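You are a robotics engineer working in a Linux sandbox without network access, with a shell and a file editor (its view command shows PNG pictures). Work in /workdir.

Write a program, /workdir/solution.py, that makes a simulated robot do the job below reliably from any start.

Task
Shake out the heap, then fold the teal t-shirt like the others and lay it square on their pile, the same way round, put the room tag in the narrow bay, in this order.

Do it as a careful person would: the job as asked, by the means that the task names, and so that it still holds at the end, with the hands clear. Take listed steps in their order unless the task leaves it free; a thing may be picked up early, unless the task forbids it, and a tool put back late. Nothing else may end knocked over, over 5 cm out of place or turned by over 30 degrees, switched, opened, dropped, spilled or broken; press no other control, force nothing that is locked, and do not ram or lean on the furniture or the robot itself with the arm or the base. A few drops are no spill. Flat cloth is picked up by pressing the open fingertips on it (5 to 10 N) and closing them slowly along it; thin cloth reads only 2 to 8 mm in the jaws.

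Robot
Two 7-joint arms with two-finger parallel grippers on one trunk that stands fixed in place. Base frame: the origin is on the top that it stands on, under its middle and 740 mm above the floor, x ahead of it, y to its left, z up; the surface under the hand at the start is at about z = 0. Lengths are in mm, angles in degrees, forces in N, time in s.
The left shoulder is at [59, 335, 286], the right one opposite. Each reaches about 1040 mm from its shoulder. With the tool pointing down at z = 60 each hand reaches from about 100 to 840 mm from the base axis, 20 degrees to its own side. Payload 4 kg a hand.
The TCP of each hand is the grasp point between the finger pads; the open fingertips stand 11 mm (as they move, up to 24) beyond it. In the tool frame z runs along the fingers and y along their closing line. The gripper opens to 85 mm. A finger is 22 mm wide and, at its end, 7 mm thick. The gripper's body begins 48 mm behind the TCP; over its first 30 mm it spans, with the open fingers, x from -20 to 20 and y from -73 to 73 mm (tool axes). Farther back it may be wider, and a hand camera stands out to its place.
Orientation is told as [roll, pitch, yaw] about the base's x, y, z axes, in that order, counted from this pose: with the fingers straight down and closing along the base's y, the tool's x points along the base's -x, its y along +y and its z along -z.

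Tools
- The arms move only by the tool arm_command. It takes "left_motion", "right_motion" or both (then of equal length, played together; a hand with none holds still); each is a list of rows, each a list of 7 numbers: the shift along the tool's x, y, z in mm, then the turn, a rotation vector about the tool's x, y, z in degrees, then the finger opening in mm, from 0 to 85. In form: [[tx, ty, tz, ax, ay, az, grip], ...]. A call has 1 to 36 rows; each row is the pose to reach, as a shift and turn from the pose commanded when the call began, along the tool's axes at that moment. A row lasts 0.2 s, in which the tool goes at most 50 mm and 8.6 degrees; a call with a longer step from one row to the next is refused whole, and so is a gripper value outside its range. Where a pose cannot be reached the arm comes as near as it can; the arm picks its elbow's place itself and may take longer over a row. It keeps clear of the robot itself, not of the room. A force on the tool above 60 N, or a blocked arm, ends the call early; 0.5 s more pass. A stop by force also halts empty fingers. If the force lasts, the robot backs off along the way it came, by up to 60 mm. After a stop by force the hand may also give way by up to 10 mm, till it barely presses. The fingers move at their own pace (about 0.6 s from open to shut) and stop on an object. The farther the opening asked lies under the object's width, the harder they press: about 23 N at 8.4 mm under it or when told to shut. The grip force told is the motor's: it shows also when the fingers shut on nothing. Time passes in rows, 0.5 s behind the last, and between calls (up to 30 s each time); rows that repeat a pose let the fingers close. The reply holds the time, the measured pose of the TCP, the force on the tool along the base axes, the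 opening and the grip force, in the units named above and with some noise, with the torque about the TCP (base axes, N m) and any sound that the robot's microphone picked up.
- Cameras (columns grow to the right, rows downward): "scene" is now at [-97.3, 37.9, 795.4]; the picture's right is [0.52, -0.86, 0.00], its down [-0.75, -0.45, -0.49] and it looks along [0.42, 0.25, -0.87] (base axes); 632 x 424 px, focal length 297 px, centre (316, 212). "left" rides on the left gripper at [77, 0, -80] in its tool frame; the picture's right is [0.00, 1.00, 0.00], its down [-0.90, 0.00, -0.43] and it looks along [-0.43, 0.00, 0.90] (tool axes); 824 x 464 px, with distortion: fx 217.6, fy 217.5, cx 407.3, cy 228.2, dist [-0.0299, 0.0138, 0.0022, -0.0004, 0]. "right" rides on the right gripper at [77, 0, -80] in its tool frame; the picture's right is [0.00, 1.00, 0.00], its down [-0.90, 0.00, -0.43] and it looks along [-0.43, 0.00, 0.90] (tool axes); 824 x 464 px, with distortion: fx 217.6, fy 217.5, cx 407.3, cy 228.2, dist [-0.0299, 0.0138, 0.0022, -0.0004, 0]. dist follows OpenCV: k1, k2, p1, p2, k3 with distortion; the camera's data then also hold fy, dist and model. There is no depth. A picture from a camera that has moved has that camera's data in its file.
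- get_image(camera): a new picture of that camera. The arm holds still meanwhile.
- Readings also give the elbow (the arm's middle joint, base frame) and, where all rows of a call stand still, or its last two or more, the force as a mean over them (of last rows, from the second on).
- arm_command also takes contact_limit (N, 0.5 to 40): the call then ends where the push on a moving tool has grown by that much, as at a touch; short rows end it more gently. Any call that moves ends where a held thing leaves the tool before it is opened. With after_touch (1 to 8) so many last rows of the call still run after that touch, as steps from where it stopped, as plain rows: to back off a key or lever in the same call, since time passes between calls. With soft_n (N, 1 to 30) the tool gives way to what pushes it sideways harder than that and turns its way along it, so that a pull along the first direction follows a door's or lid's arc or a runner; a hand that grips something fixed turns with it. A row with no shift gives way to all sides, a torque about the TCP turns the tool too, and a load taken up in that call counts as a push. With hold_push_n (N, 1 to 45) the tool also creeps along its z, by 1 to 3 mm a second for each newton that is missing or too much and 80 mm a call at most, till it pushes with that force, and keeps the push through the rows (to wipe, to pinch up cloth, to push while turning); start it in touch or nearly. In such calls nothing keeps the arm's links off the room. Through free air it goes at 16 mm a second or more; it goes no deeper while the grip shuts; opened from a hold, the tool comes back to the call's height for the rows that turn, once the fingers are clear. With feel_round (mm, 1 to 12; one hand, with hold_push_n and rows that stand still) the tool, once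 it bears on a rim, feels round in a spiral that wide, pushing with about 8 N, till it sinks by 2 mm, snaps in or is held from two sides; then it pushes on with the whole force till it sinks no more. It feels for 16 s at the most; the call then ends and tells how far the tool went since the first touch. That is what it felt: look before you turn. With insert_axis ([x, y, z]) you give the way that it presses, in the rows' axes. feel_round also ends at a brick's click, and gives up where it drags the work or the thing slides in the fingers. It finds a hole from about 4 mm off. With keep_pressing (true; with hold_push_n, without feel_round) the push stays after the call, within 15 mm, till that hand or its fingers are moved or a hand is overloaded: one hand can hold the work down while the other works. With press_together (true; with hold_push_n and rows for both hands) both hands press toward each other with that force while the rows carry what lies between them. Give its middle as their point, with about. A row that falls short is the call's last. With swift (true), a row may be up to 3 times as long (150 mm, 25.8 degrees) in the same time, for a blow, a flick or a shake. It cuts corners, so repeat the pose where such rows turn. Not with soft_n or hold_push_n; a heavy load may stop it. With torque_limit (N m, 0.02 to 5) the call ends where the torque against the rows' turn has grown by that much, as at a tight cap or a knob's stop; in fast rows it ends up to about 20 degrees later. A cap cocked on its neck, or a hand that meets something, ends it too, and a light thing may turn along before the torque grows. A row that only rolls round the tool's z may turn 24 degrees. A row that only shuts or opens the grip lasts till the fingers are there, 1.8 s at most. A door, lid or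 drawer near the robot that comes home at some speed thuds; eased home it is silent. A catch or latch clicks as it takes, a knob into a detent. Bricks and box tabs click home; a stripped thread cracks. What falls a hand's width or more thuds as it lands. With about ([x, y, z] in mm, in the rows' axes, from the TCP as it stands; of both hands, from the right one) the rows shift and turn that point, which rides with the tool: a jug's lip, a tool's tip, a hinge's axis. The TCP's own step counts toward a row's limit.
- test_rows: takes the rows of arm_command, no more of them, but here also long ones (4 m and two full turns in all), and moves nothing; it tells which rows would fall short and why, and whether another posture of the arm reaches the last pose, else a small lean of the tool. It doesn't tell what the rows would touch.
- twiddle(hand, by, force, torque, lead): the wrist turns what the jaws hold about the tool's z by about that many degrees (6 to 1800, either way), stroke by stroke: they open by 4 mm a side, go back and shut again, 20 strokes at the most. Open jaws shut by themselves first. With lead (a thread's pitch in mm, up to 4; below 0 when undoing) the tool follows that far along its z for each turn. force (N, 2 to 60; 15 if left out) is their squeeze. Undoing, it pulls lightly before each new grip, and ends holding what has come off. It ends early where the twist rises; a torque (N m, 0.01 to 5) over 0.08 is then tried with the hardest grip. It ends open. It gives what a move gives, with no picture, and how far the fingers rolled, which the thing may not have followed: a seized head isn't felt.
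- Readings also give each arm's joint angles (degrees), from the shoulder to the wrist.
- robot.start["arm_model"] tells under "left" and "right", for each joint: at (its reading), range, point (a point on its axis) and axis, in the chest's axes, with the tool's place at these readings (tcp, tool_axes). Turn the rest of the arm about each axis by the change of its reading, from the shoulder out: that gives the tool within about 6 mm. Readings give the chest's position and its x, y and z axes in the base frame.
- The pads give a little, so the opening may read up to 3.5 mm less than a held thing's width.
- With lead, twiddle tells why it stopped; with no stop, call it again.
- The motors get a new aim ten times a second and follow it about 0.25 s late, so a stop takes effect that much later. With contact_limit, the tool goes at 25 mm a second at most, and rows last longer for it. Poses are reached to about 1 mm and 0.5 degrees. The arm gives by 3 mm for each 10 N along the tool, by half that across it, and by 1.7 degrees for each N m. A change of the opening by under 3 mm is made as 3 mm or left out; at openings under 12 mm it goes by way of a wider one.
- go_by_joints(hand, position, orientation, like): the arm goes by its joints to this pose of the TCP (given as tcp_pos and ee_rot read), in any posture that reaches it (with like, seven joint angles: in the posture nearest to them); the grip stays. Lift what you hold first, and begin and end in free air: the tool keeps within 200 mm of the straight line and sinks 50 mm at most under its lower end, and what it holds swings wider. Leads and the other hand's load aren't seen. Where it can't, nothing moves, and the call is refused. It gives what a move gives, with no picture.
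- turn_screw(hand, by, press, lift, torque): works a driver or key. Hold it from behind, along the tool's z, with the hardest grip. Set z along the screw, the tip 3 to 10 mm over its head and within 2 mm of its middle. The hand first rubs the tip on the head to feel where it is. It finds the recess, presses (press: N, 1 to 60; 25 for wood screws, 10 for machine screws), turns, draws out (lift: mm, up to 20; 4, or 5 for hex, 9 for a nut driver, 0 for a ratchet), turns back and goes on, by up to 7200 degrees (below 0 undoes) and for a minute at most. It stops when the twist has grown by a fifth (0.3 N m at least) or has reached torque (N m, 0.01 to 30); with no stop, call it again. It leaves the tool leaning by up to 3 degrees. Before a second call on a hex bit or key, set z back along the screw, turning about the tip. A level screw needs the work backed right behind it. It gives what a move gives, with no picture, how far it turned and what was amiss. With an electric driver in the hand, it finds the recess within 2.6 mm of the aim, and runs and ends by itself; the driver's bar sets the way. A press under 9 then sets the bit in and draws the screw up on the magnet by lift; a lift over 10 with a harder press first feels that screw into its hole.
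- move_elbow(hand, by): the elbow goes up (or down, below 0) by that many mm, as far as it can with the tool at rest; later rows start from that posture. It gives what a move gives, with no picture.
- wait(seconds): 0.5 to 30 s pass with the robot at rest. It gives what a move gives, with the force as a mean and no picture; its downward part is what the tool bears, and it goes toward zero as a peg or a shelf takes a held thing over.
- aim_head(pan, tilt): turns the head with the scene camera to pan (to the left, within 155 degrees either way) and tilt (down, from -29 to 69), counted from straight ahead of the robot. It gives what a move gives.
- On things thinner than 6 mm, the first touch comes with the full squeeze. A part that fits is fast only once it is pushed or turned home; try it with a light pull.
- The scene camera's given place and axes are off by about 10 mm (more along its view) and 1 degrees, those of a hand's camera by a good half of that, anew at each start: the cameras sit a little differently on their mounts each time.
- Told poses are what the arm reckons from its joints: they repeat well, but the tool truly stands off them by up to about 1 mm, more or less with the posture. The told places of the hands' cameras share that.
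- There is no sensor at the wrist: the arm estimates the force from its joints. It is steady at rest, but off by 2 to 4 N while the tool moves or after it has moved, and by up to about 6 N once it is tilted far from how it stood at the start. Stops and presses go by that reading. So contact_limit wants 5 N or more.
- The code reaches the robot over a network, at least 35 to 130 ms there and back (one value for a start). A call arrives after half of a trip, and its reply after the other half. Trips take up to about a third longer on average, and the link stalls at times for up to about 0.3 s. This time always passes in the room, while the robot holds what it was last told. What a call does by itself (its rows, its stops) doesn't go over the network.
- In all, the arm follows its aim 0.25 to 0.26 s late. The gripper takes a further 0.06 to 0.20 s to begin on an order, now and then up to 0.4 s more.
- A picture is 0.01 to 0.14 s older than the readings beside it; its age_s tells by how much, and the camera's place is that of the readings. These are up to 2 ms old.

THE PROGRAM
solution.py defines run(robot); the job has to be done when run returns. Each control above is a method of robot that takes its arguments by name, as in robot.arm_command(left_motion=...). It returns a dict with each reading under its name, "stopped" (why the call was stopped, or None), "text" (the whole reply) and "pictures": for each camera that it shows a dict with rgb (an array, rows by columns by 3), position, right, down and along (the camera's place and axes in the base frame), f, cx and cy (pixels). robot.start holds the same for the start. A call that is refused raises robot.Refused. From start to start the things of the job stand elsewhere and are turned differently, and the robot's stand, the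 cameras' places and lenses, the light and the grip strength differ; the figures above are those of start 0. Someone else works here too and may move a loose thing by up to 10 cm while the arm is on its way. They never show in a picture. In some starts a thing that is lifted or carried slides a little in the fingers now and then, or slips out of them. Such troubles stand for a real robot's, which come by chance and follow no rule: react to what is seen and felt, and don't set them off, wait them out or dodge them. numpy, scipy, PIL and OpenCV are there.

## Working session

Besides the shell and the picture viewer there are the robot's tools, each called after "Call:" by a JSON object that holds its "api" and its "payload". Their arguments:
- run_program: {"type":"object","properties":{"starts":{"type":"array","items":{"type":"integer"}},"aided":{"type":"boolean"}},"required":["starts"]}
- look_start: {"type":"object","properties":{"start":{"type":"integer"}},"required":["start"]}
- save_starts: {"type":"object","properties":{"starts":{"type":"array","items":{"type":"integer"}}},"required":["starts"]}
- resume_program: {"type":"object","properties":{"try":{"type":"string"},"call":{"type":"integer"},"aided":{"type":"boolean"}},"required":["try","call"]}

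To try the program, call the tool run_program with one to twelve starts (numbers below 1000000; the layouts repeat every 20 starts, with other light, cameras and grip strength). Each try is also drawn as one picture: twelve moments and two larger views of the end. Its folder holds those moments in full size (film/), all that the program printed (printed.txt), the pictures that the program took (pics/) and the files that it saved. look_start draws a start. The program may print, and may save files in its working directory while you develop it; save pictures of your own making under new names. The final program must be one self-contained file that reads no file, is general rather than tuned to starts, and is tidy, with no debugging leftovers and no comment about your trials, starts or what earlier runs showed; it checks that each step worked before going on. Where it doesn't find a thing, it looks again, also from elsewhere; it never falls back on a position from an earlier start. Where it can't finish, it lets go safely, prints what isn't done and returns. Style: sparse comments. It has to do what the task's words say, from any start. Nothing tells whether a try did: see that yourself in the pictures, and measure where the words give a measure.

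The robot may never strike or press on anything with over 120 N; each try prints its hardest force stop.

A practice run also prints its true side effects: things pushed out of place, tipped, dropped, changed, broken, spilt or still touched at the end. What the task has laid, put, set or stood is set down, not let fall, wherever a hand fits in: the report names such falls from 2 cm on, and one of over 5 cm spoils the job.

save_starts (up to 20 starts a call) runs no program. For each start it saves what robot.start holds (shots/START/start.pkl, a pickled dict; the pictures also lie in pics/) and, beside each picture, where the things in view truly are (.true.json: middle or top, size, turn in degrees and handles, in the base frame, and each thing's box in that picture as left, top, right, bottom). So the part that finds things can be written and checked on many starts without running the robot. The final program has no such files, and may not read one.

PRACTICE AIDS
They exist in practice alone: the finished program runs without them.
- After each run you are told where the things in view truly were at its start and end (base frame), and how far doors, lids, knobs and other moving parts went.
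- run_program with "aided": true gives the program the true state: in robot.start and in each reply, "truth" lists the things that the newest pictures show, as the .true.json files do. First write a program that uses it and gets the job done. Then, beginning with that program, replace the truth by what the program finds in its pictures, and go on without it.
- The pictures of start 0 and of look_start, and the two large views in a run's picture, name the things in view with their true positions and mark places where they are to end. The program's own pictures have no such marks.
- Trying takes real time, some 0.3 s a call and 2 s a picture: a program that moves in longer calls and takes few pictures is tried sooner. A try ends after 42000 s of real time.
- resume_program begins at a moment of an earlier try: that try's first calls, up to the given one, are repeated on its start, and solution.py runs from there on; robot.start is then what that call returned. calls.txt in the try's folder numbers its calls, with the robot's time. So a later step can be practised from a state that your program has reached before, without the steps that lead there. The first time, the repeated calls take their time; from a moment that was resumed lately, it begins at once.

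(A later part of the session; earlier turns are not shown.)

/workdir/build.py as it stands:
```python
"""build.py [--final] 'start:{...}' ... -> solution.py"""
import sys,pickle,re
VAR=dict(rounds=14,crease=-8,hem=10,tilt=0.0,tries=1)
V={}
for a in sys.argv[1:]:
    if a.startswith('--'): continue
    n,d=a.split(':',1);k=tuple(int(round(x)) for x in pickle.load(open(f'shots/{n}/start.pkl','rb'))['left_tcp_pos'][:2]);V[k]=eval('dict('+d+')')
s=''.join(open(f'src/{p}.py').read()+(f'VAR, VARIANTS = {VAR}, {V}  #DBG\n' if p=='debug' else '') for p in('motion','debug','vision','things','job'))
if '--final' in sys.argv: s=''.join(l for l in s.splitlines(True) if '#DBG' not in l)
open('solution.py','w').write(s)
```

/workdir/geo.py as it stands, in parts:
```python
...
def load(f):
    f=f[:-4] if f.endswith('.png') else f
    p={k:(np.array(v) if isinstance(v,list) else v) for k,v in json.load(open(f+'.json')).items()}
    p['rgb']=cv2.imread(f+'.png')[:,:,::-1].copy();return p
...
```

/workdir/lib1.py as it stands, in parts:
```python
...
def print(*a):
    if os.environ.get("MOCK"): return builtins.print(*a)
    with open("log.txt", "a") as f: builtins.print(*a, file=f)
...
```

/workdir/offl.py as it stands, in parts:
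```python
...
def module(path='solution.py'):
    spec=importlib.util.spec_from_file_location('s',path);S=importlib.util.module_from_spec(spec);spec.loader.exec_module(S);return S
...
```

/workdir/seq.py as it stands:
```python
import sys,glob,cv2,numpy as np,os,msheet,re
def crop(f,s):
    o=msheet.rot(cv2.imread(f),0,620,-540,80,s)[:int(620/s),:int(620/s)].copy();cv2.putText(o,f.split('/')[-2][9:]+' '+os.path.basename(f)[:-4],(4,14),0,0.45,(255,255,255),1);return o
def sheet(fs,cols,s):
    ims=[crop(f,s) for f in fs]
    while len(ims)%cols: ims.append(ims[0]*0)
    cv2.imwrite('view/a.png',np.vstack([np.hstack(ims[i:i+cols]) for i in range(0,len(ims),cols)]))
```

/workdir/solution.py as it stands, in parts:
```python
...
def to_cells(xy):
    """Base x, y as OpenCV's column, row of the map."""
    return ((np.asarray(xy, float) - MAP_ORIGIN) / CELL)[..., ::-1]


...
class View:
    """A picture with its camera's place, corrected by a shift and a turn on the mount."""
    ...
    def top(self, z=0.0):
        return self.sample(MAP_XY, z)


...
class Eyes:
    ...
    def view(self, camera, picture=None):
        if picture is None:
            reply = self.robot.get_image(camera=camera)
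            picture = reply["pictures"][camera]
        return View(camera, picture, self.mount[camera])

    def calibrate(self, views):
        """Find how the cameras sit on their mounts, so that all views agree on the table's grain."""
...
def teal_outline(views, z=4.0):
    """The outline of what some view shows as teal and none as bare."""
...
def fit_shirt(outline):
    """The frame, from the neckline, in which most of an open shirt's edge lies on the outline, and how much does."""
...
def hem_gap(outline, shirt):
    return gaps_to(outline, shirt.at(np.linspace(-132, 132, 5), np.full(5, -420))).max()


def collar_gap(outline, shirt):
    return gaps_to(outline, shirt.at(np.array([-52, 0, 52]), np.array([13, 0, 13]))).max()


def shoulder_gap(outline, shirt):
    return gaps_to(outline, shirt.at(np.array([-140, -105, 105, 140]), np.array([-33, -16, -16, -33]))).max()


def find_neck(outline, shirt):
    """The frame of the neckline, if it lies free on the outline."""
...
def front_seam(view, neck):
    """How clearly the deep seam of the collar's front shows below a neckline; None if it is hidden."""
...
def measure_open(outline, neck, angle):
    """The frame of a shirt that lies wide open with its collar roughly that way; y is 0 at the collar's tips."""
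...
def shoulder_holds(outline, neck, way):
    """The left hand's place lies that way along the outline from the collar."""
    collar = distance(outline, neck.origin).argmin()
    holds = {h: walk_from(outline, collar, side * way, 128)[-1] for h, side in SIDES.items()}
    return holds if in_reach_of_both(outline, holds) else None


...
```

Call:
{"api": "run_program", "payload": {"starts": [140,141,142,143,144,145,146,147,148,149]}}

```text
start 140: the program ran to its end; ended at 259 s after 120 calls; force stops 0; side effects: none; picture: runs/015_start140/film.png
truly, at the start (base frame, mm): teal t-shirt middle [423.0, 682.0, 32.0], its own corners (two of the hem, then the upper outer ends) [[364.0, 628.0, 1.0], [415.0, 680.0, 1.0], [523.0, 636.0, 1.0], [331.0, 707.0, 1.0]], the middle of its top edge [502.0, 717.0, 5.0], 20% lying open; room tag middle [129.0, -157.0, 9.0], turned 73.0 degrees; narrow bay top [671.0, 315.0, 6.0], turned 40.0 degrees; folded yellow t-shirt middle [574.0, 433.0, 37.0], turned 41.0 degrees; folded red t-shirt middle [570.0, 440.0, 16.0], turned 40.0 degrees; red tape gun middle [267.0, 827.0, 29.0], turned 45.0 degrees; washing tray middle [589.0, 411.0, 9.0], turned 40.0 degrees
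truly, at the end (base frame, mm): teal t-shirt middle [581.0, 427.0, 61.0], its own corners (two of the hem, then the upper outer ends) [[504.0, 455.0, 62.0], [556.0, 504.0, 56.0], [611.0, 462.0, 56.0], [561.0, 443.0, 62.0]], the middle of its top edge [510.0, 509.0, 49.0], 29% lying open; room tag middle [656.0, 301.0, 15.0], turned 41.0 degrees; narrow bay top [674.0, 319.0, 6.0], turned 41.0 degrees; folded yellow t-shirt middle [575.0, 435.0, 37.0], turned 42.0 degrees; folded red t-shirt middle [571.0, 442.0, 16.0], turned 41.0 degrees; washing tray middle [591.0, 414.0, 9.0], turned 41.0 degrees

start 141: the program ran to its end; ended at 2705 s after 1085 calls; force stops 0; side effects: none; picture: runs/015_start141/film.png
truly, at the start (base frame, mm): teal t-shirt middle [498.0, 695.0, 32.0], its own corners (two of the hem, then the upper outer ends) [[448.0, 633.0, 1.0], [491.0, 693.0, 1.0], [604.0, 665.0, 1.0], [404.0, 706.0, 1.0]], the middle of its top edge [571.0, 742.0, 5.0], 21% lying open; room tag middle [144.0, -195.0, 9.0], turned 26.0 degrees; narrow bay top [697.0, 266.0, 6.0], turned 44.0 degrees; red tape gun middle [303.0, 791.0, 29.0], turned 45.0 degrees; folded yellow t-shirt middle [592.0, 378.0, 37.0], turned 45.0 degrees; folded red t-shirt middle [587.0, 383.0, 16.0], turned 43.0 degrees
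truly, at the end (base frame, mm): teal t-shirt middle [417.0, 132.0, 5.0], its own corners (two of the hem, then the upper outer ends) [[315.0, 101.0, 16.0], [352.0, 368.0, 7.0], [202.0, 71.0, 3.0], [629.0, 47.0, -65.0]], the middle of its top edge [439.0, -33.0, 2.0], 61% lying open; room tag middle [682.0, 249.0, 15.0], turned 43.0 degrees; narrow bay top [698.0, 268.0, 6.0], turned 44.0 degrees; folded yellow t-shirt middle [593.0, 379.0, 37.0], turned 45.0 degrees; folded red t-shirt middle [587.0, 383.0, 16.0], turned 44.0 degrees; washing tray middle [610.0, 358.0, 9.0], turned 44.0 degrees
Not done: folding the shirt and laying it on the pile, as the shirt does not come to lie open.

start 142: the program ran to its end; ended at 231 s after 118 calls; force stops 0; side effects: none; picture: runs/015_start142/film.png
truly, at the start (base frame, mm): teal t-shirt middle [476.0, 676.0, 32.0], its own corners (two of the hem, then the upper outer ends) [[437.0, 607.0, 1.0], [469.0, 673.0, 1.0], [586.0, 665.0, 1.0], [382.0, 672.0, 1.0]], the middle of its top edge [540.0, 735.0, 5.0], 20% lying open; room tag middle [150.0, -216.0, 9.0], turned 20.0 degrees; narrow bay top [700.0, 289.0, 6.0], turned 52.0 degrees; folded yellow t-shirt middle [581.0, 386.0, 37.0], turned 52.0 degrees; folded red t-shirt middle [570.0, 387.0, 16.0], turned 51.0 degrees; washing tray middle [601.0, 368.0, 9.0], turned 52.0 degrees
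truly, at the end (base frame, mm): teal t-shirt middle [594.0, 376.0, 62.0], its own corners (two of the hem, then the upper outer ends) [[504.0, 423.0, 55.0], [548.0, 451.0, 60.0], [669.0, 407.0, 57.0], [579.0, 327.0, 60.0]], the middle of its top edge [496.0, 434.0, 52.0], 27% lying open; room tag middle [685.0, 268.0, 15.0], turned 52.0 degrees; narrow bay top [700.0, 289.0, 6.0], turned 52.0 degrees; folded yellow t-shirt middle [581.0, 386.0, 37.0], turned 52.0 degrees; folded red t-shirt middle [570.0, 387.0, 16.0], turned 51.0 degrees; washing tray middle [601.0, 368.0, 9.0], turned 52.0 degrees

start 143: the program ran to its end; ended at 281 s after 140 calls; force stops 0; side effects: none; picture: runs/015_start143/film.png
truly, at the start (base frame, mm): teal t-shirt middle [510.0, 636.0, 32.0], its own corners (two of the hem, then the upper outer ends) [[448.0, 587.0, 1.0], [503.0, 635.0, 1.0], [607.0, 582.0, 1.0], [422.0, 668.0, 1.0]], the middle of its top edge [592.0, 665.0, 5.0], 21% lying open; room tag middle [167.0, -228.0, 9.0], turned 25.0 degrees; narrow bay top [720.0, 234.0, 6.0], turned 41.0 degrees; folded yellow t-shirt middle [621.0, 351.0, 37.0], turned 42.0 degrees; folded red t-shirt middle [617.0, 357.0, 16.0], turned 41.0 degrees; washing tray middle [636.0, 329.0, 9.0], turned 41.0 degrees; red tape gun middle [338.0, 756.0, 29.0], turned 45.0 degrees
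truly, at the end (base frame, mm): teal t-shirt middle [628.0, 344.0, 62.0], its own corners (two of the hem, then the upper outer ends) [[576.0, 402.0, 63.0], [590.0, 409.0, 58.0], [659.0, 387.0, 65.0], [619.0, 353.0, 57.0]], the middle of its top edge [553.0, 411.0, 50.0], 27% lying open; room tag middle [703.0, 218.0, 15.0], turned 41.0 degrees; narrow bay top [720.0, 234.0, 6.0], turned 41.0 degrees; folded yellow t-shirt middle [621.0, 351.0, 37.0], turned 42.0 degrees; folded red t-shirt middle [617.0, 357.0, 16.0], turned 41.0 degrees; washing tray middle [636.0, 329.0, 9.0], turned 41.0 degrees

start 144: the program ran to its end; ended at 235 s after 121 calls; force stops 0; side effects: none; picture: runs/015_start144/film.png
truly, at the start (base frame, mm): teal t-shirt middle [545.0, 629.0, 32.0], its own corners (two of the hem, then the upper outer ends) [[492.0, 570.0, 1.0], [538.0, 627.0, 1.0], [649.0, 593.0, 1.0], [452.0, 645.0, 1.0]], the middle of its top edge [621.0, 672.0, 5.0], 21% lying open; room tag middle [224.0, -286.0, 9.0], turned 52.0 degrees; narrow bay top [766.0, 209.0, 6.0], turned 44.0 degrees; red tape gun middle [373.0, 720.0, 29.0], turned 45.0 degrees
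truly, at the end (base frame, mm): teal t-shirt middle [673.0, 308.0, 62.0], its own corners (two of the hem, then the upper outer ends) [[621.0, 337.0, 58.0], [643.0, 367.0, 58.0], [692.0, 363.0, 59.0], [616.0, 347.0, 58.0]], the middle of its top edge [600.0, 378.0, 49.0], 30% lying open; room tag middle [747.0, 191.0, 15.0], turned 44.0 degrees; narrow bay top [766.0, 209.0, 6.0], turned 44.0 degrees; folded yellow t-shirt middle [661.0, 321.0, 37.0], turned 45.0 degrees; folded red t-shirt middle [656.0, 326.0, 16.0], turned 43.0 degrees; washing tray middle [678.0, 300.0, 9.0], turned 44.0 degrees

start 145: the program ran to its end; ended at 220 s after 111 calls; force stops 0; side effects: none; picture: runs/015_start145/film.png
truly, at the start (base frame, mm): teal t-shirt middle [465.0, 664.0, 32.0], its own corners (two of the hem, then the upper outer ends) [[415.0, 602.0, 1.0], [458.0, 661.0, 1.0], [572.0, 634.0, 1.0], [371.0, 675.0, 1.0]], the middle of its top edge [539.0, 711.0, 5.0], 21% lying open; room tag middle [131.0, -194.0, 9.0], turned 46.0 degrees; narrow bay top [703.0, 272.0, 6.0], turned 42.0 degrees; folded yellow t-shirt middle [603.0, 387.0, 37.0], turned 42.0 degrees; folded red t-shirt middle [599.0, 393.0, 16.0], turned 41.0 degrees; washing tray middle [619.0, 366.0, 9.0], turned 42.0 degrees; red tape gun middle [303.0, 791.0, 29.0], turned 45.0 degrees
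truly, at the end (base frame, mm): teal t-shirt middle [613.0, 377.0, 61.0], its own corners (two of the hem, then the upper outer ends) [[510.0, 417.0, 55.0], [599.0, 443.0, 61.0], [612.0, 416.0, 58.0], [605.0, 331.0, 53.0]], the middle of its top edge [521.0, 437.0, 53.0], 28% lying open; room tag middle [687.0, 258.0, 15.0], turned 43.0 degrees; narrow bay top [705.0, 274.0, 6.0], turned 42.0 degrees; folded yellow t-shirt middle [604.0, 388.0, 37.0], turned 43.0 degrees; folded red t-shirt middle [599.0, 394.0, 16.0], turned 42.0 degrees; washing tray middle [620.0, 367.0, 9.0], turned 42.0 degrees

start 146: the program ran to its end; ended at 305 s after 146 calls; force stops 0; side effects: none; picture: runs/015_start146/film.png
truly, at the start (base frame, mm): teal t-shirt middle [536.0, 598.0, 32.0], its own corners (two of the hem, then the upper outer ends) [[500.0, 527.0, 1.0], [529.0, 594.0, 1.0], [646.0, 590.0, 1.0], [442.0, 589.0, 1.0]], the middle of its top edge [598.0, 659.0, 5.0], 21% lying open; room tag middle [228.0, -285.0, 9.0], turned 51.0 degrees; narrow bay top [757.0, 221.0, 6.0], turned 40.0 degrees; red tape gun middle [373.0, 720.0, 29.0], turned 45.0 degrees
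truly, at the end (base frame, mm): teal t-shirt middle [674.0, 321.0, 62.0], its own corners (two of the hem, then the upper outer ends) [[593.0, 360.0, 61.0], [656.0, 409.0, 61.0], [685.0, 356.0, 59.0], [659.0, 251.0, 57.0]], the middle of its top edge [599.0, 395.0, 50.0], 28% lying open; room tag middle [740.0, 203.0, 15.0], turned 40.0 degrees; narrow bay top [757.0, 221.0, 6.0], turned 40.0 degrees; folded yellow t-shirt middle [660.0, 339.0, 37.0], turned 41.0 degrees; folded red t-shirt middle [656.0, 346.0, 16.0], turned 40.0 degrees; washing tray middle [675.0, 317.0, 9.0], turned 40.0 degrees

start 147: the program ran to its end; ended at 218 s after 112 calls; force stops 0; side effects: none; picture: runs/015_start147/film.png
truly, at the start (base frame, mm): teal t-shirt middle [532.0, 611.0, 32.0], its own corners (two of the hem, then the upper outer ends) [[479.0, 552.0, 1.0], [525.0, 608.0, 1.0], [637.0, 575.0, 1.0], [439.0, 627.0, 1.0]], the middle of its top edge [608.0, 653.0, 5.0], 21% lying open; room tag middle [221.0, -273.0, 9.0], turned 40.0 degrees; narrow bay top [749.0, 190.0, 6.0], turned 37.0 degrees; red tape gun middle [373.0, 720.0, 29.0], turned 45.0 degrees; folded yellow t-shirt middle [660.0, 315.0, 37.0], turned 37.0 degrees; folded red t-shirt middle [659.0, 324.0, 16.0], turned 36.0 degrees; washing tray middle [674.0, 292.0, 9.0], turned 37.0 degrees
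truly, at the end (base frame, mm): teal t-shirt middle [663.0, 303.0, 62.0], its own corners (two of the hem, then the upper outer ends) [[590.0, 369.0, 55.0], [663.0, 395.0, 63.0], [714.0, 338.0, 68.0], [615.0, 244.0, 63.0]], the middle of its top edge [581.0, 379.0, 52.0], 28% lying open; room tag middle [730.0, 175.0, 15.0], turned 36.0 degrees; narrow bay top [749.0, 190.0, 6.0], turned 37.0 degrees; folded yellow t-shirt middle [660.0, 315.0, 37.0], turned 37.0 degrees; folded red t-shirt middle [659.0, 324.0, 16.0], turned 36.0 degrees; washing tray middle [674.0, 292.0, 9.0], turned 37.0 degrees

start 148: the program ran to its end; ended at 2004 s after 861 calls; force stops 0; side effects: none; picture: runs/015_start148/film.png
truly, at the start (base frame, mm): teal t-shirt middle [559.0, 626.0, 32.0], its own corners (two of the hem, then the upper outer ends) [[509.0, 564.0, 1.0], [551.0, 623.0, 1.0], [665.0, 596.0, 1.0], [465.0, 637.0, 1.0]], the middle of its top edge [632.0, 673.0, 5.0], 21% lying open; room tag middle [203.0, -259.0, 9.0], turned 34.0 degrees; narrow bay top [778.0, 225.0, 6.0], turned 53.0 degrees; red tape gun middle [373.0, 720.0, 29.0], turned 45.0 degrees; folded yellow t-shirt middle [657.0, 318.0, 37.0], turned 54.0 degrees
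truly, at the end (base frame, mm): teal t-shirt middle [668.0, 309.0, 62.0], its own corners (two of the hem, then the upper outer ends) [[578.0, 336.0, 56.0], [619.0, 356.0, 76.0], [677.0, 360.0, 56.0], [666.0, 266.0, 64.0]], the middle of its top edge [589.0, 369.0, 51.0], 27% lying open; room tag middle [764.0, 204.0, 15.0], turned 53.0 degrees; narrow bay top [778.0, 225.0, 6.0], turned 53.0 degrees; folded yellow t-shirt middle [657.0, 318.0, 37.0], turned 54.0 degrees; folded red t-shirt middle [645.0, 319.0, 16.0], turned 53.0 degrees; washing tray middle [677.0, 301.0, 9.0], turned 53.0 degrees

start 149: the program ran to its end; ended at 292 s after 144 calls; force stops 0; side effects: none; picture: runs/015_start149/film.png
truly, at the start (base frame, mm): teal t-shirt middle [462.0, 691.0, 32.0], its own corners (two of the hem, then the upper outer ends) [[406.0, 634.0, 1.0], [454.0, 689.0, 1.0], [565.0, 652.0, 1.0], [369.0, 711.0, 1.0]], the middle of its top edge [539.0, 731.0, 5.0], 20% lying open; room tag middle [128.0, -192.0, 9.0], turned 37.0 degrees; narrow bay top [722.0, 295.0, 6.0], turned 51.0 degrees; folded yellow t-shirt middle [605.0, 394.0, 37.0], turned 51.0 degrees; red tape gun middle [303.0, 791.0, 29.0], turned 45.0 degrees; folded red t-shirt middle [594.0, 395.0, 16.0], turned 50.0 degrees
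truly, at the end (base frame, mm): teal t-shirt middle [614.0, 388.0, 63.0], its own corners (two of the hem, then the upper outer ends) [[537.0, 409.0, 59.0], [599.0, 440.0, 57.0], [617.0, 454.0, 58.0], [597.0, 392.0, 58.0]], the middle of its top edge [526.0, 453.0, 49.0], 29% lying open; room tag middle [705.0, 275.0, 15.0], turned 51.0 degrees; narrow bay top [722.0, 295.0, 6.0], turned 51.0 degrees; folded yellow t-shirt middle [605.0, 394.0, 37.0], turned 51.0 degrees; folded red t-shirt middle [594.0, 395.0, 16.0], turned 50.0 degrees; washing tray middle [624.0, 375.0, 9.0], turned 51.0 degrees
```

```bash
cd /workdir && python ev.py 015 140:575,435,42 142:581,386,52 143:621,351,42 144:661,321,45 145:604,388,43 146:660,339,41 147:660,315,37 148:657,318,54 149:605,394,51
```

```text
140 130_left.png size 232 x 207 edges [15  3  2  2] turn 2.7 sticks out 5
142 125_left.png size 223 x 196 edges [ 6  1 -4 -2] turn 2.8 sticks out 4
143 152_left.png size 220 x 194 edges [ 4  1 -4 -6] turn 0.9 sticks out 2
144 130_left.png size 236 x 211 edges [13  9 -3 10] turn -0.7 sticks out 8
145 117_left.png size 227 x 206 edges [13  3 -3  1] turn 1.0 sticks out 2
146 159_left.png size 226 x 211 edges [ 15   6 -13  10] turn 5.0 sticks out 5
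147 120_left.png size 225 x 209 edges [15  5 -2 -3] turn 0.7 sticks out 4
148 887_left.png size 217 x 191 edges [ -1   3 -13   0] turn 0.6 sticks out 2
149 131_left.png size 231 x 202 edges [ 9  4 -1  3] turn 0.3 sticks out 3
```

View /workdir/view/a.png

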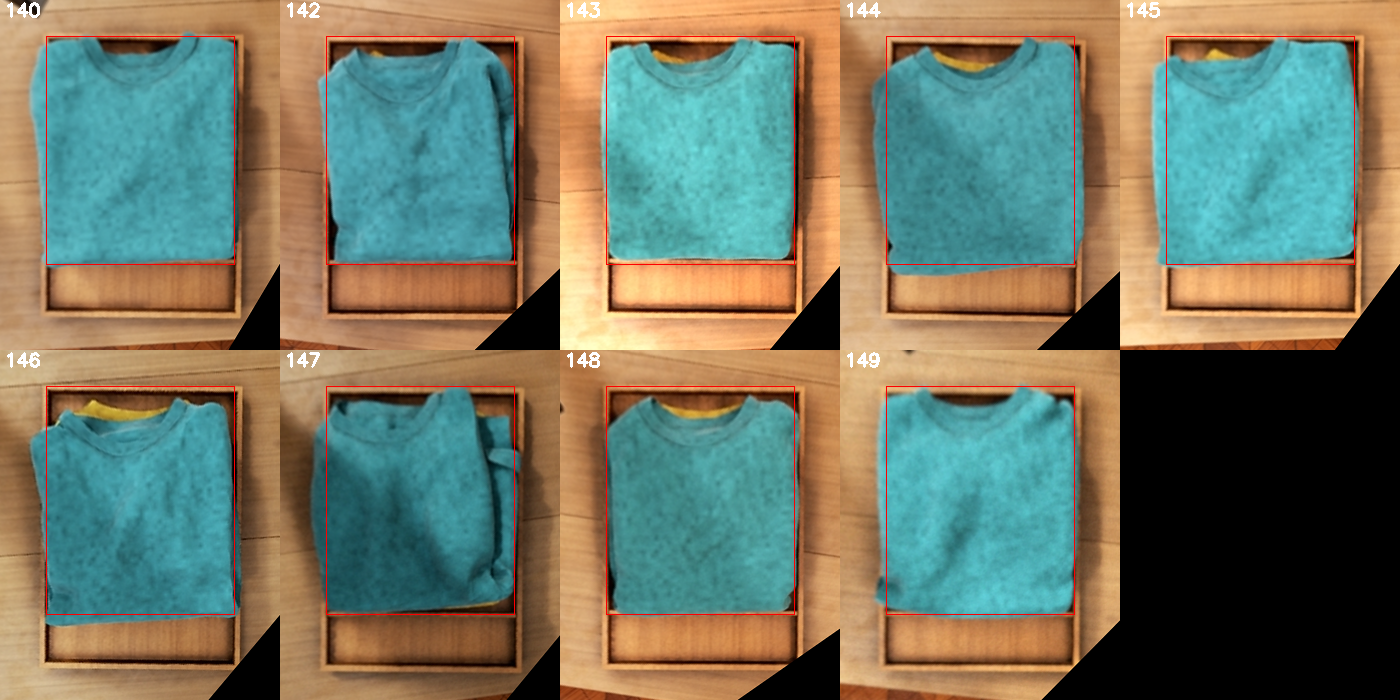

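```bash
cd /workdir && for n in 140 141 147 148; do ls -l --time-style=full-iso runs/015_start$n/solution.py runs/015_start$n/film.png runs/015_start$n/calls.txt 2>/dev/null | awk '{print $6,$7,$9}'; ls -l --time-style=full-iso runs/015_start$n/pics | sed -n '2p;$p' | awk '{print $6,$7,$9}'; done; nproc; cat > rec.py <<'EOF'
"""rec.py RUNDIR : rebuild the surveys (pairs of left+right pictures) of an unaided run into RUNDIR/sNN.jpg and a pickle."""
import sys,glob,os,numpy as np,cv2,offl,geo,pickle
S=offl.module('exp/solution_015.py')
for d in sys.argv[1:]:
    fs=sorted(glob.glob(d+'/pics/*.png'),key=lambda f:(int(os.path.basename(f).split('_')[0]),f));cam=lambda f:f[:-4].split('_')[-1];num=lambda f:int(os.path.basename(f).split('_')[0])
    eyes=S.Eyes(None);eyes.calibrate([eyes.view(cam(f),geo.load(f)) for f in fs[:9]])
    out=[];k=0
    for i in range(9,len(fs)):
        f=fs[i]
        if cam(f)!='right': continue
        pair=cam(fs[i-1])=='left' and num(fs[i-1])==num(f)-1
        vs=[eyes.view(cam(g),geo.load(g)) for g in (fs[i-1:i+1] if pair else [f])]
        o=S.teal_outline(vs,4);im=np.ascontiguousarray(vs[-1].top(4)[0][:,:,::-1])
        if o is not None: cv2.polylines(im,[np.round(S.to_cells(o)).astype(np.int32)],True,(0,0,255),1)
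        k+=1;cv2.imwrite(d+'/s%03d_%s%d.jpg'%(k,'o' if pair else 't',num(f)),im);out.append((k,num(f),pair,o,[g for g in (fs[i-1:i+1] if pair else [f])]))
    pickle.dump((eyes.mount,out),open(d+'/rec.pkl','wb'));print(d,k)
EOF
python rec.py runs/015_start141 runs/015_start148 runs/015_start147 runs/015_start146 runs/015_start143 runs/015_start149 runs/015_start140
```

```text
1970-01-01 00:00:00.000000000 runs/015_start140/calls.txt
1970-01-01 00:00:00.000000000 runs/015_start140/film.png
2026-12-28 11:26:09.133723623 runs/015_start140/solution.py
1970-01-01 00:00:00.000000000 000_left.json
1970-01-01 00:00:00.000000000 148_left.png
1970-01-01 00:00:00.000000000 runs/015_start141/calls.txt
1970-01-01 00:00:00.000000000 runs/015_start141/film.png
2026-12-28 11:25:37.453011684 runs/015_start141/solution.py
1970-01-01 00:00:00.000000000 000_left.json
1970-01-01 00:00:00.000000000 997_right.png
1970-01-01 00:00:00.000000000 runs/015_start147/calls.txt
1970-01-01 00:00:00.000000000 runs/015_start147/film.png
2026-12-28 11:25:38.021903990 runs/015_start147/solution.py
1970-01-01 00:00:00.000000000 000_left.json
1970-01-01 00:00:00.000000000 138_left.png
1970-01-01 00:00:00.000000000 runs/015_start148/calls.txt
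1970-01-01 00:00:00.000000000 runs/015_start148/film.png
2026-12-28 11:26:07.906539416 runs/015_start148/solution.py
1970-01-01 00:00:00.000000000 000_left.json
1970-01-01 00:00:00.000000000 926_left.png
2
runs/015_start141 105
runs/015_start148 80
runs/015_start147 8
runs/015_start146 11
runs/015_start143 11
runs/015_start149 9
runs/015_start140 9
```

```bash
cd /workdir && python -c "
import seq,glob
fs=sorted(glob.glob('runs/015_start141/s*.jpg'));seq.sheet(fs[:40],8,2.7)"
```

```text
(no output)
```

View /workdir/view/a.png

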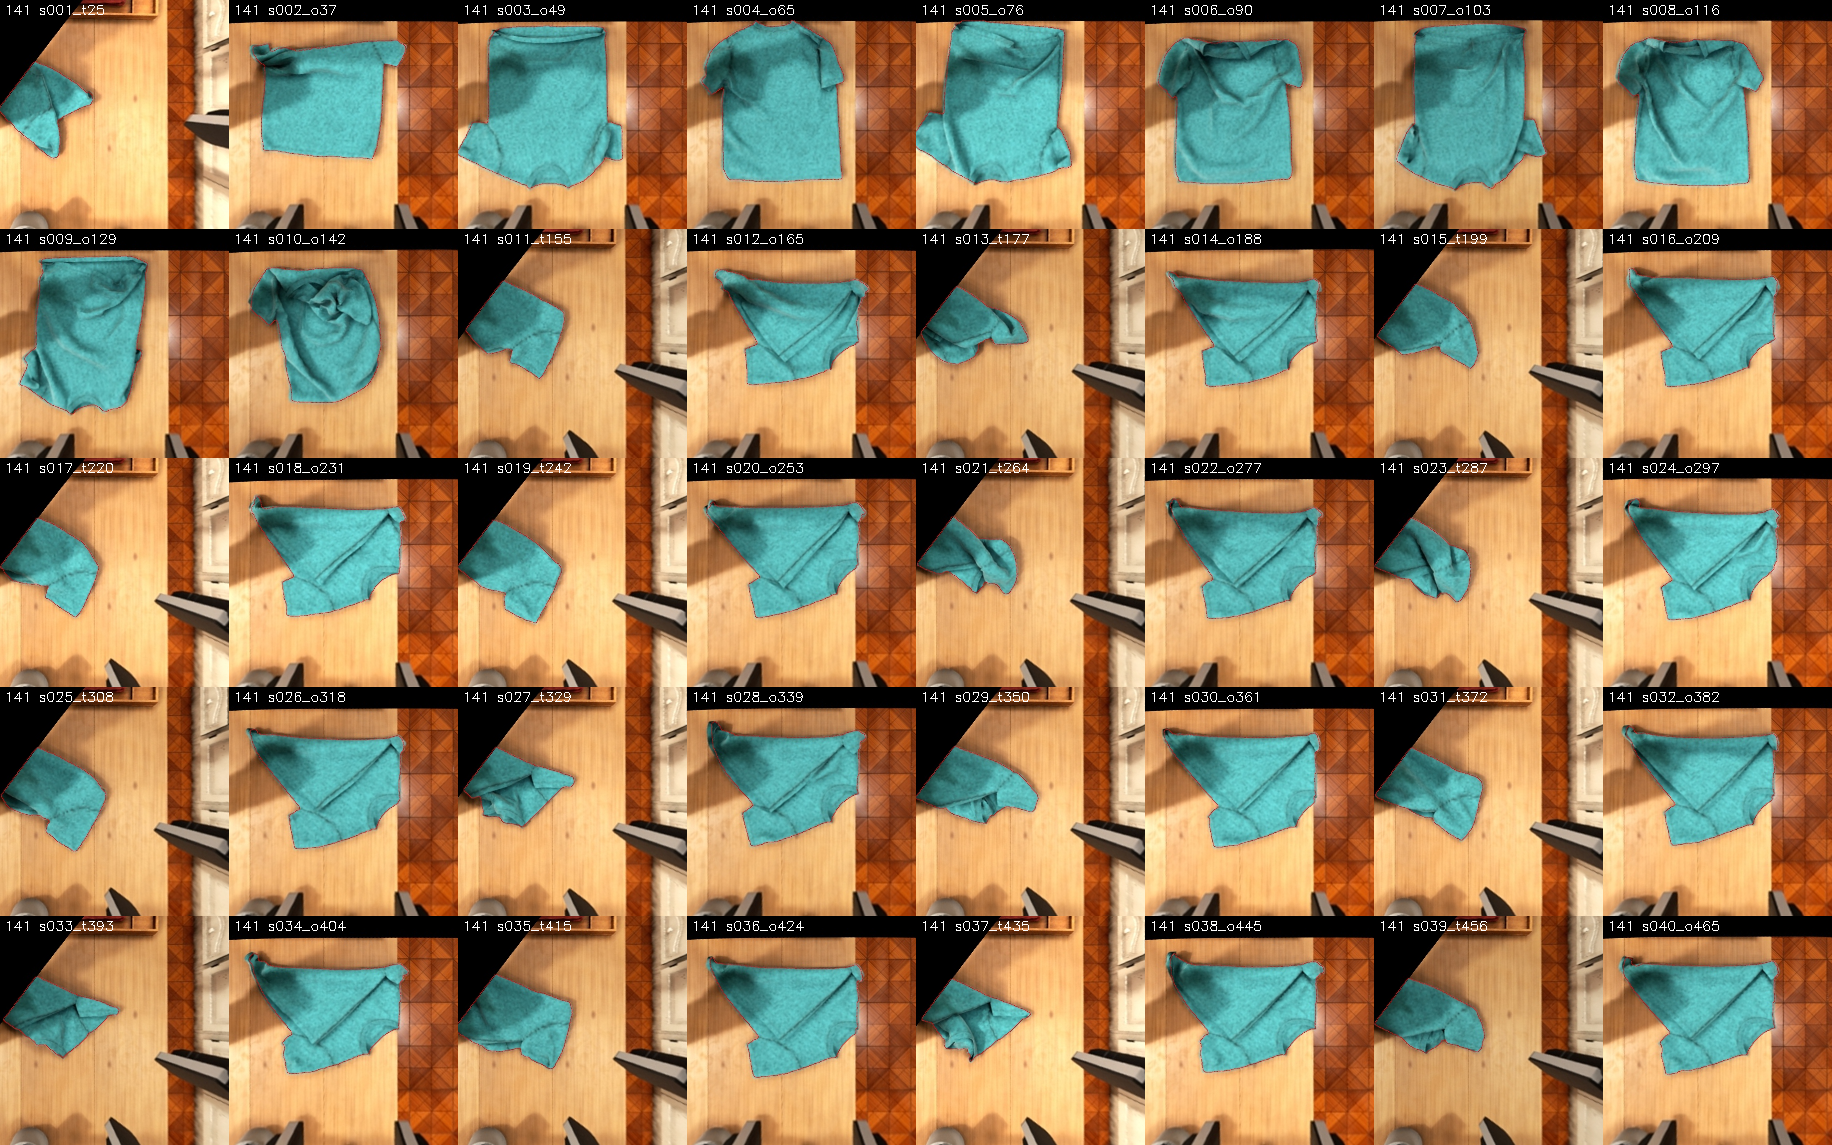

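```bash
cd /workdir && python -c "
import seq,glob
fs=sorted(glob.glob('runs/015_start148/s*.jpg'));fs=[f for f in fs if '_o' in f];print(len(fs));seq.sheet(fs[:14]+fs[14:-12:3][:6]+fs[-12:],8,2.7)"; cat > dec.py <<'EOF'
import sys,pickle,numpy as np,offl,geo,os,io,contextlib
os.system('python build.py && cp solution.py /tmp/dbg.py && cp exp/solution_015.py solution.py')
S=offl.module('/tmp/dbg.py')
d=sys.argv[1];mount,out=pickle.load(open(d+'/rec.pkl','rb'))
for k,num,pair,o,fs in out:
    if not pair or o is None or str(k) not in sys.argv[2:]: continue
    print('---',k);shirt,m=S.fit_shirt(o);neck=S.find_neck(o,shirt)
    print('neck',neck and (neck.origin.round(),round(neck.angle)),'hemgap %.0f shoulder %.0f collar %.0f'%(S.hem_gap(o,shirt),S.shoulder_gap(o,shirt),S.collar_gap(o,shirt)))
    if neck:
        vs=[S.View(c,geo.load(f),mount[c]) for c,f in zip(('left','right'),fs)]
        print('seam',[S.front_seam(v,neck) for v in vs],'holds',[S.shoulder_holds(o,neck,w) for w in (1,-1)])
        f=S.measure_open(o,neck,45);print('flat',f and f.origin.round())
EOF
python dec.py runs/015_start141 4 6 9 12 14 16 18 20 26
```

```text
49
--- 4
FIT [511. 273.] 46 1152
COLLAR 1.96 0 gap 10 hem 4 shoulder 7 17
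neck (array([500., 280.]), 46) hemgap 4 shoulder 17 collar 10
seam [None, np.float32(0.52760774)] holds [{'left': np.int64(337), 'right': np.int64(241)}, None]
OPEN sides [ 157. -157.] angle 48.5 46 y -424.0 17.0 hem -416.0 x -178.0 205.0 area 132802
flat [511. 293.]
--- 6
FIT [486. 291.] 48 852
COLLAR 3.81 -5 gap 55 hem 6 shoulder 45 27
neck None hemgap 6 shoulder 27 collar 55
--- 9
FIT [216. -39.] 224 732
COLLAR 4.11 4 gap 24 hem 14 shoulder 24 57
neck None hemgap 14 shoulder 57 collar 24
--- 12
FIT [424. -58.] 258 558
COLLAR 1.12 10 gap 39 hem 208 shoulder 28 62
neck (array([438., -33.]), -92) hemgap 208 shoulder 62 collar 39
seam [np.float32(0.3609602), np.float32(0.4981815)] holds [None, None]
flat None
--- 14
FIT [425. -54.] 260 570
COLLAR 1.36 9 gap 35 hem 203 shoulder 29 56
neck (array([441., -32.]), -91) hemgap 203 shoulder 56 collar 35
seam [np.float32(0.9025091), np.float32(0.81682247)] holds [None, None]
flat None
--- 16
FIT [432. -52.] 262 546
COLLAR 1.2 9 gap 33 hem 196 shoulder 27 56
neck (array([442., -31.]), -89) hemgap 196 shoulder 56 collar 33
seam [np.float32(1.4454321), np.float32(1.3785158)] holds [None, None]
flat None
--- 18
FIT [427. -39.] 264 600
COLLAR 1.76 2 gap 13 hem 197 shoulder 27 34
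neck (array([434., -30.]), -94) hemgap 197 shoulder 34 collar 13
seam [np.float32(1.6878992), np.float32(1.6455389)] holds [None, None]
flat None
--- 20
FIT [451. -43.] 268 606
COLLAR 3.37 9 gap 24 hem 198 shoulder 16 46
neck None hemgap 198 shoulder 46 collar 24
--- 26
FIT [439. -50.] 266 630
COLLAR 3.09 8 gap 21 hem 196 shoulder 24 48
neck (array([439., -39.]), -86) hemgap 196 shoulder 48 collar 21
seam [np.float32(1.757321), np.float32(1.7566646)] holds [None, None]
flat None
```

View /workdir/view/a.png

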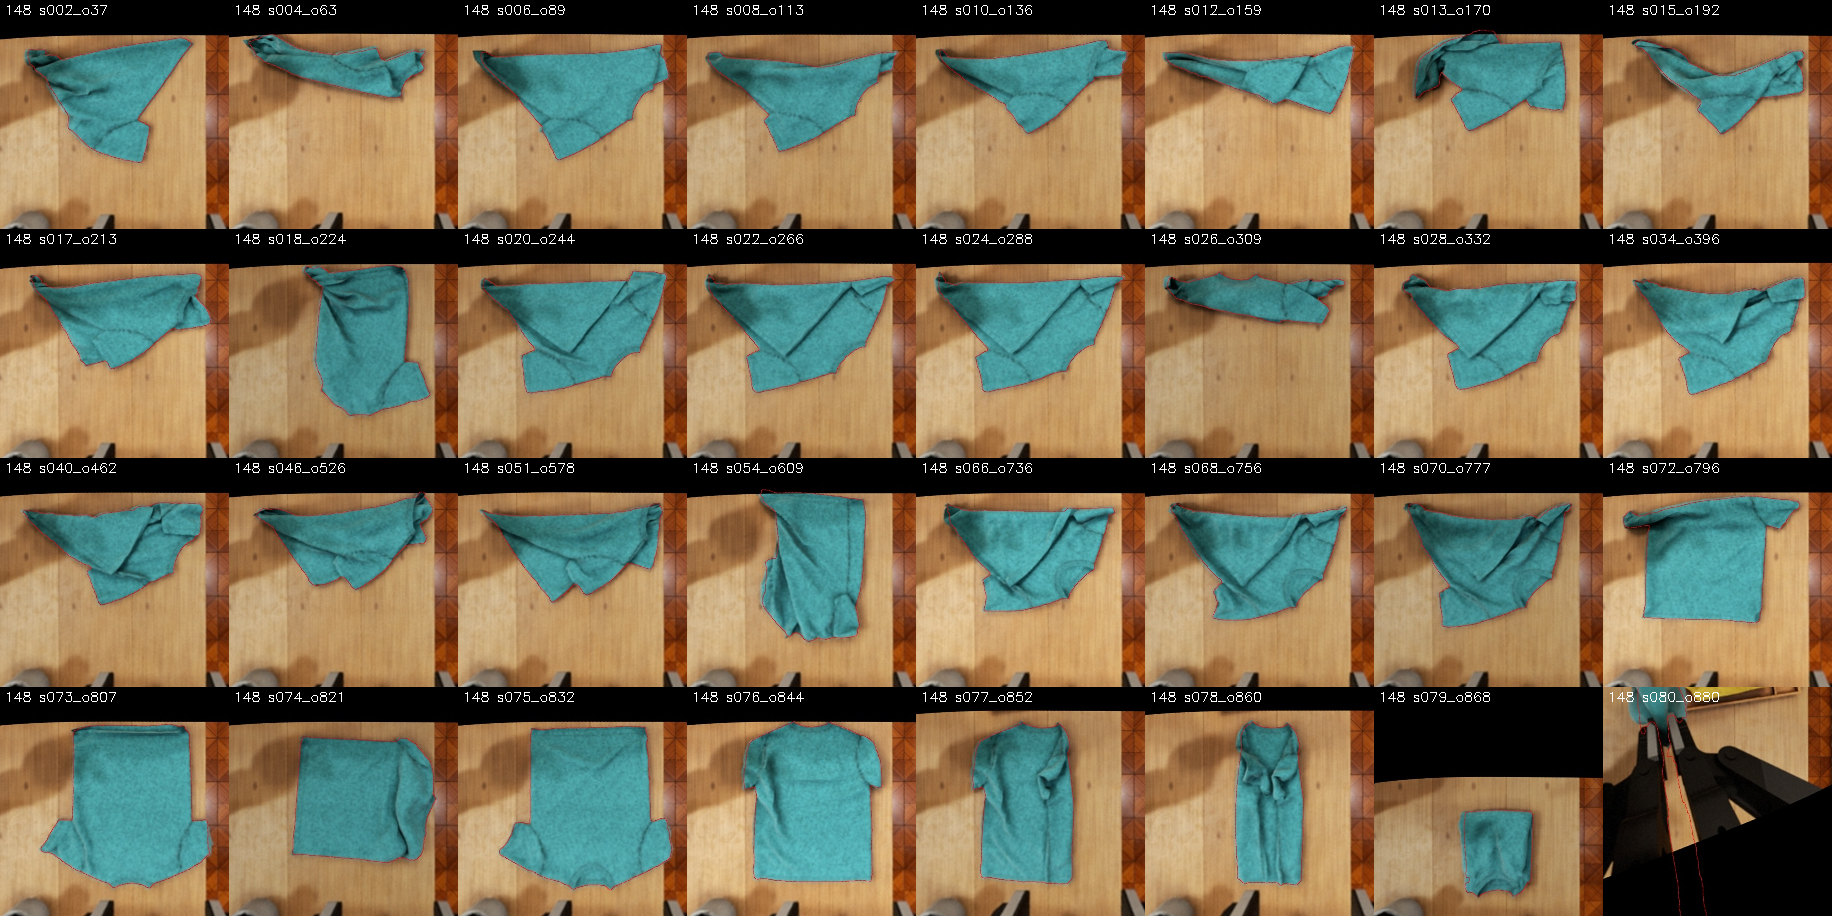

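```bash
cd /workdir && python -c "
import seq,glob
g=lambda n:[f for f in sorted(glob.glob('runs/015_start%d/s*.jpg'%n)) if '_o' in f]
fs=g(140)[:4]+g(149)[:4]+g(143)[:6]+sorted(glob.glob('runs/014_start27/s*.jpg'))[3:5]+g(146)[:6]+sorted(glob.glob('runs/014_start27/s*.jpg'))[5:7]+g(147)[:6];seq.sheet(fs,8,2.7)"; grep -h -B1 -A0 -E 'SEAM' runs/01[234]_start*/log.txt | grep COLLAR | awk '{a=$(NF-1);b=$NF; if (b>=14 && a<14) print}' 
```

```text
[1396] COLLAR 3.23 1 gap 11 hem 5 shoulder 8 18
```

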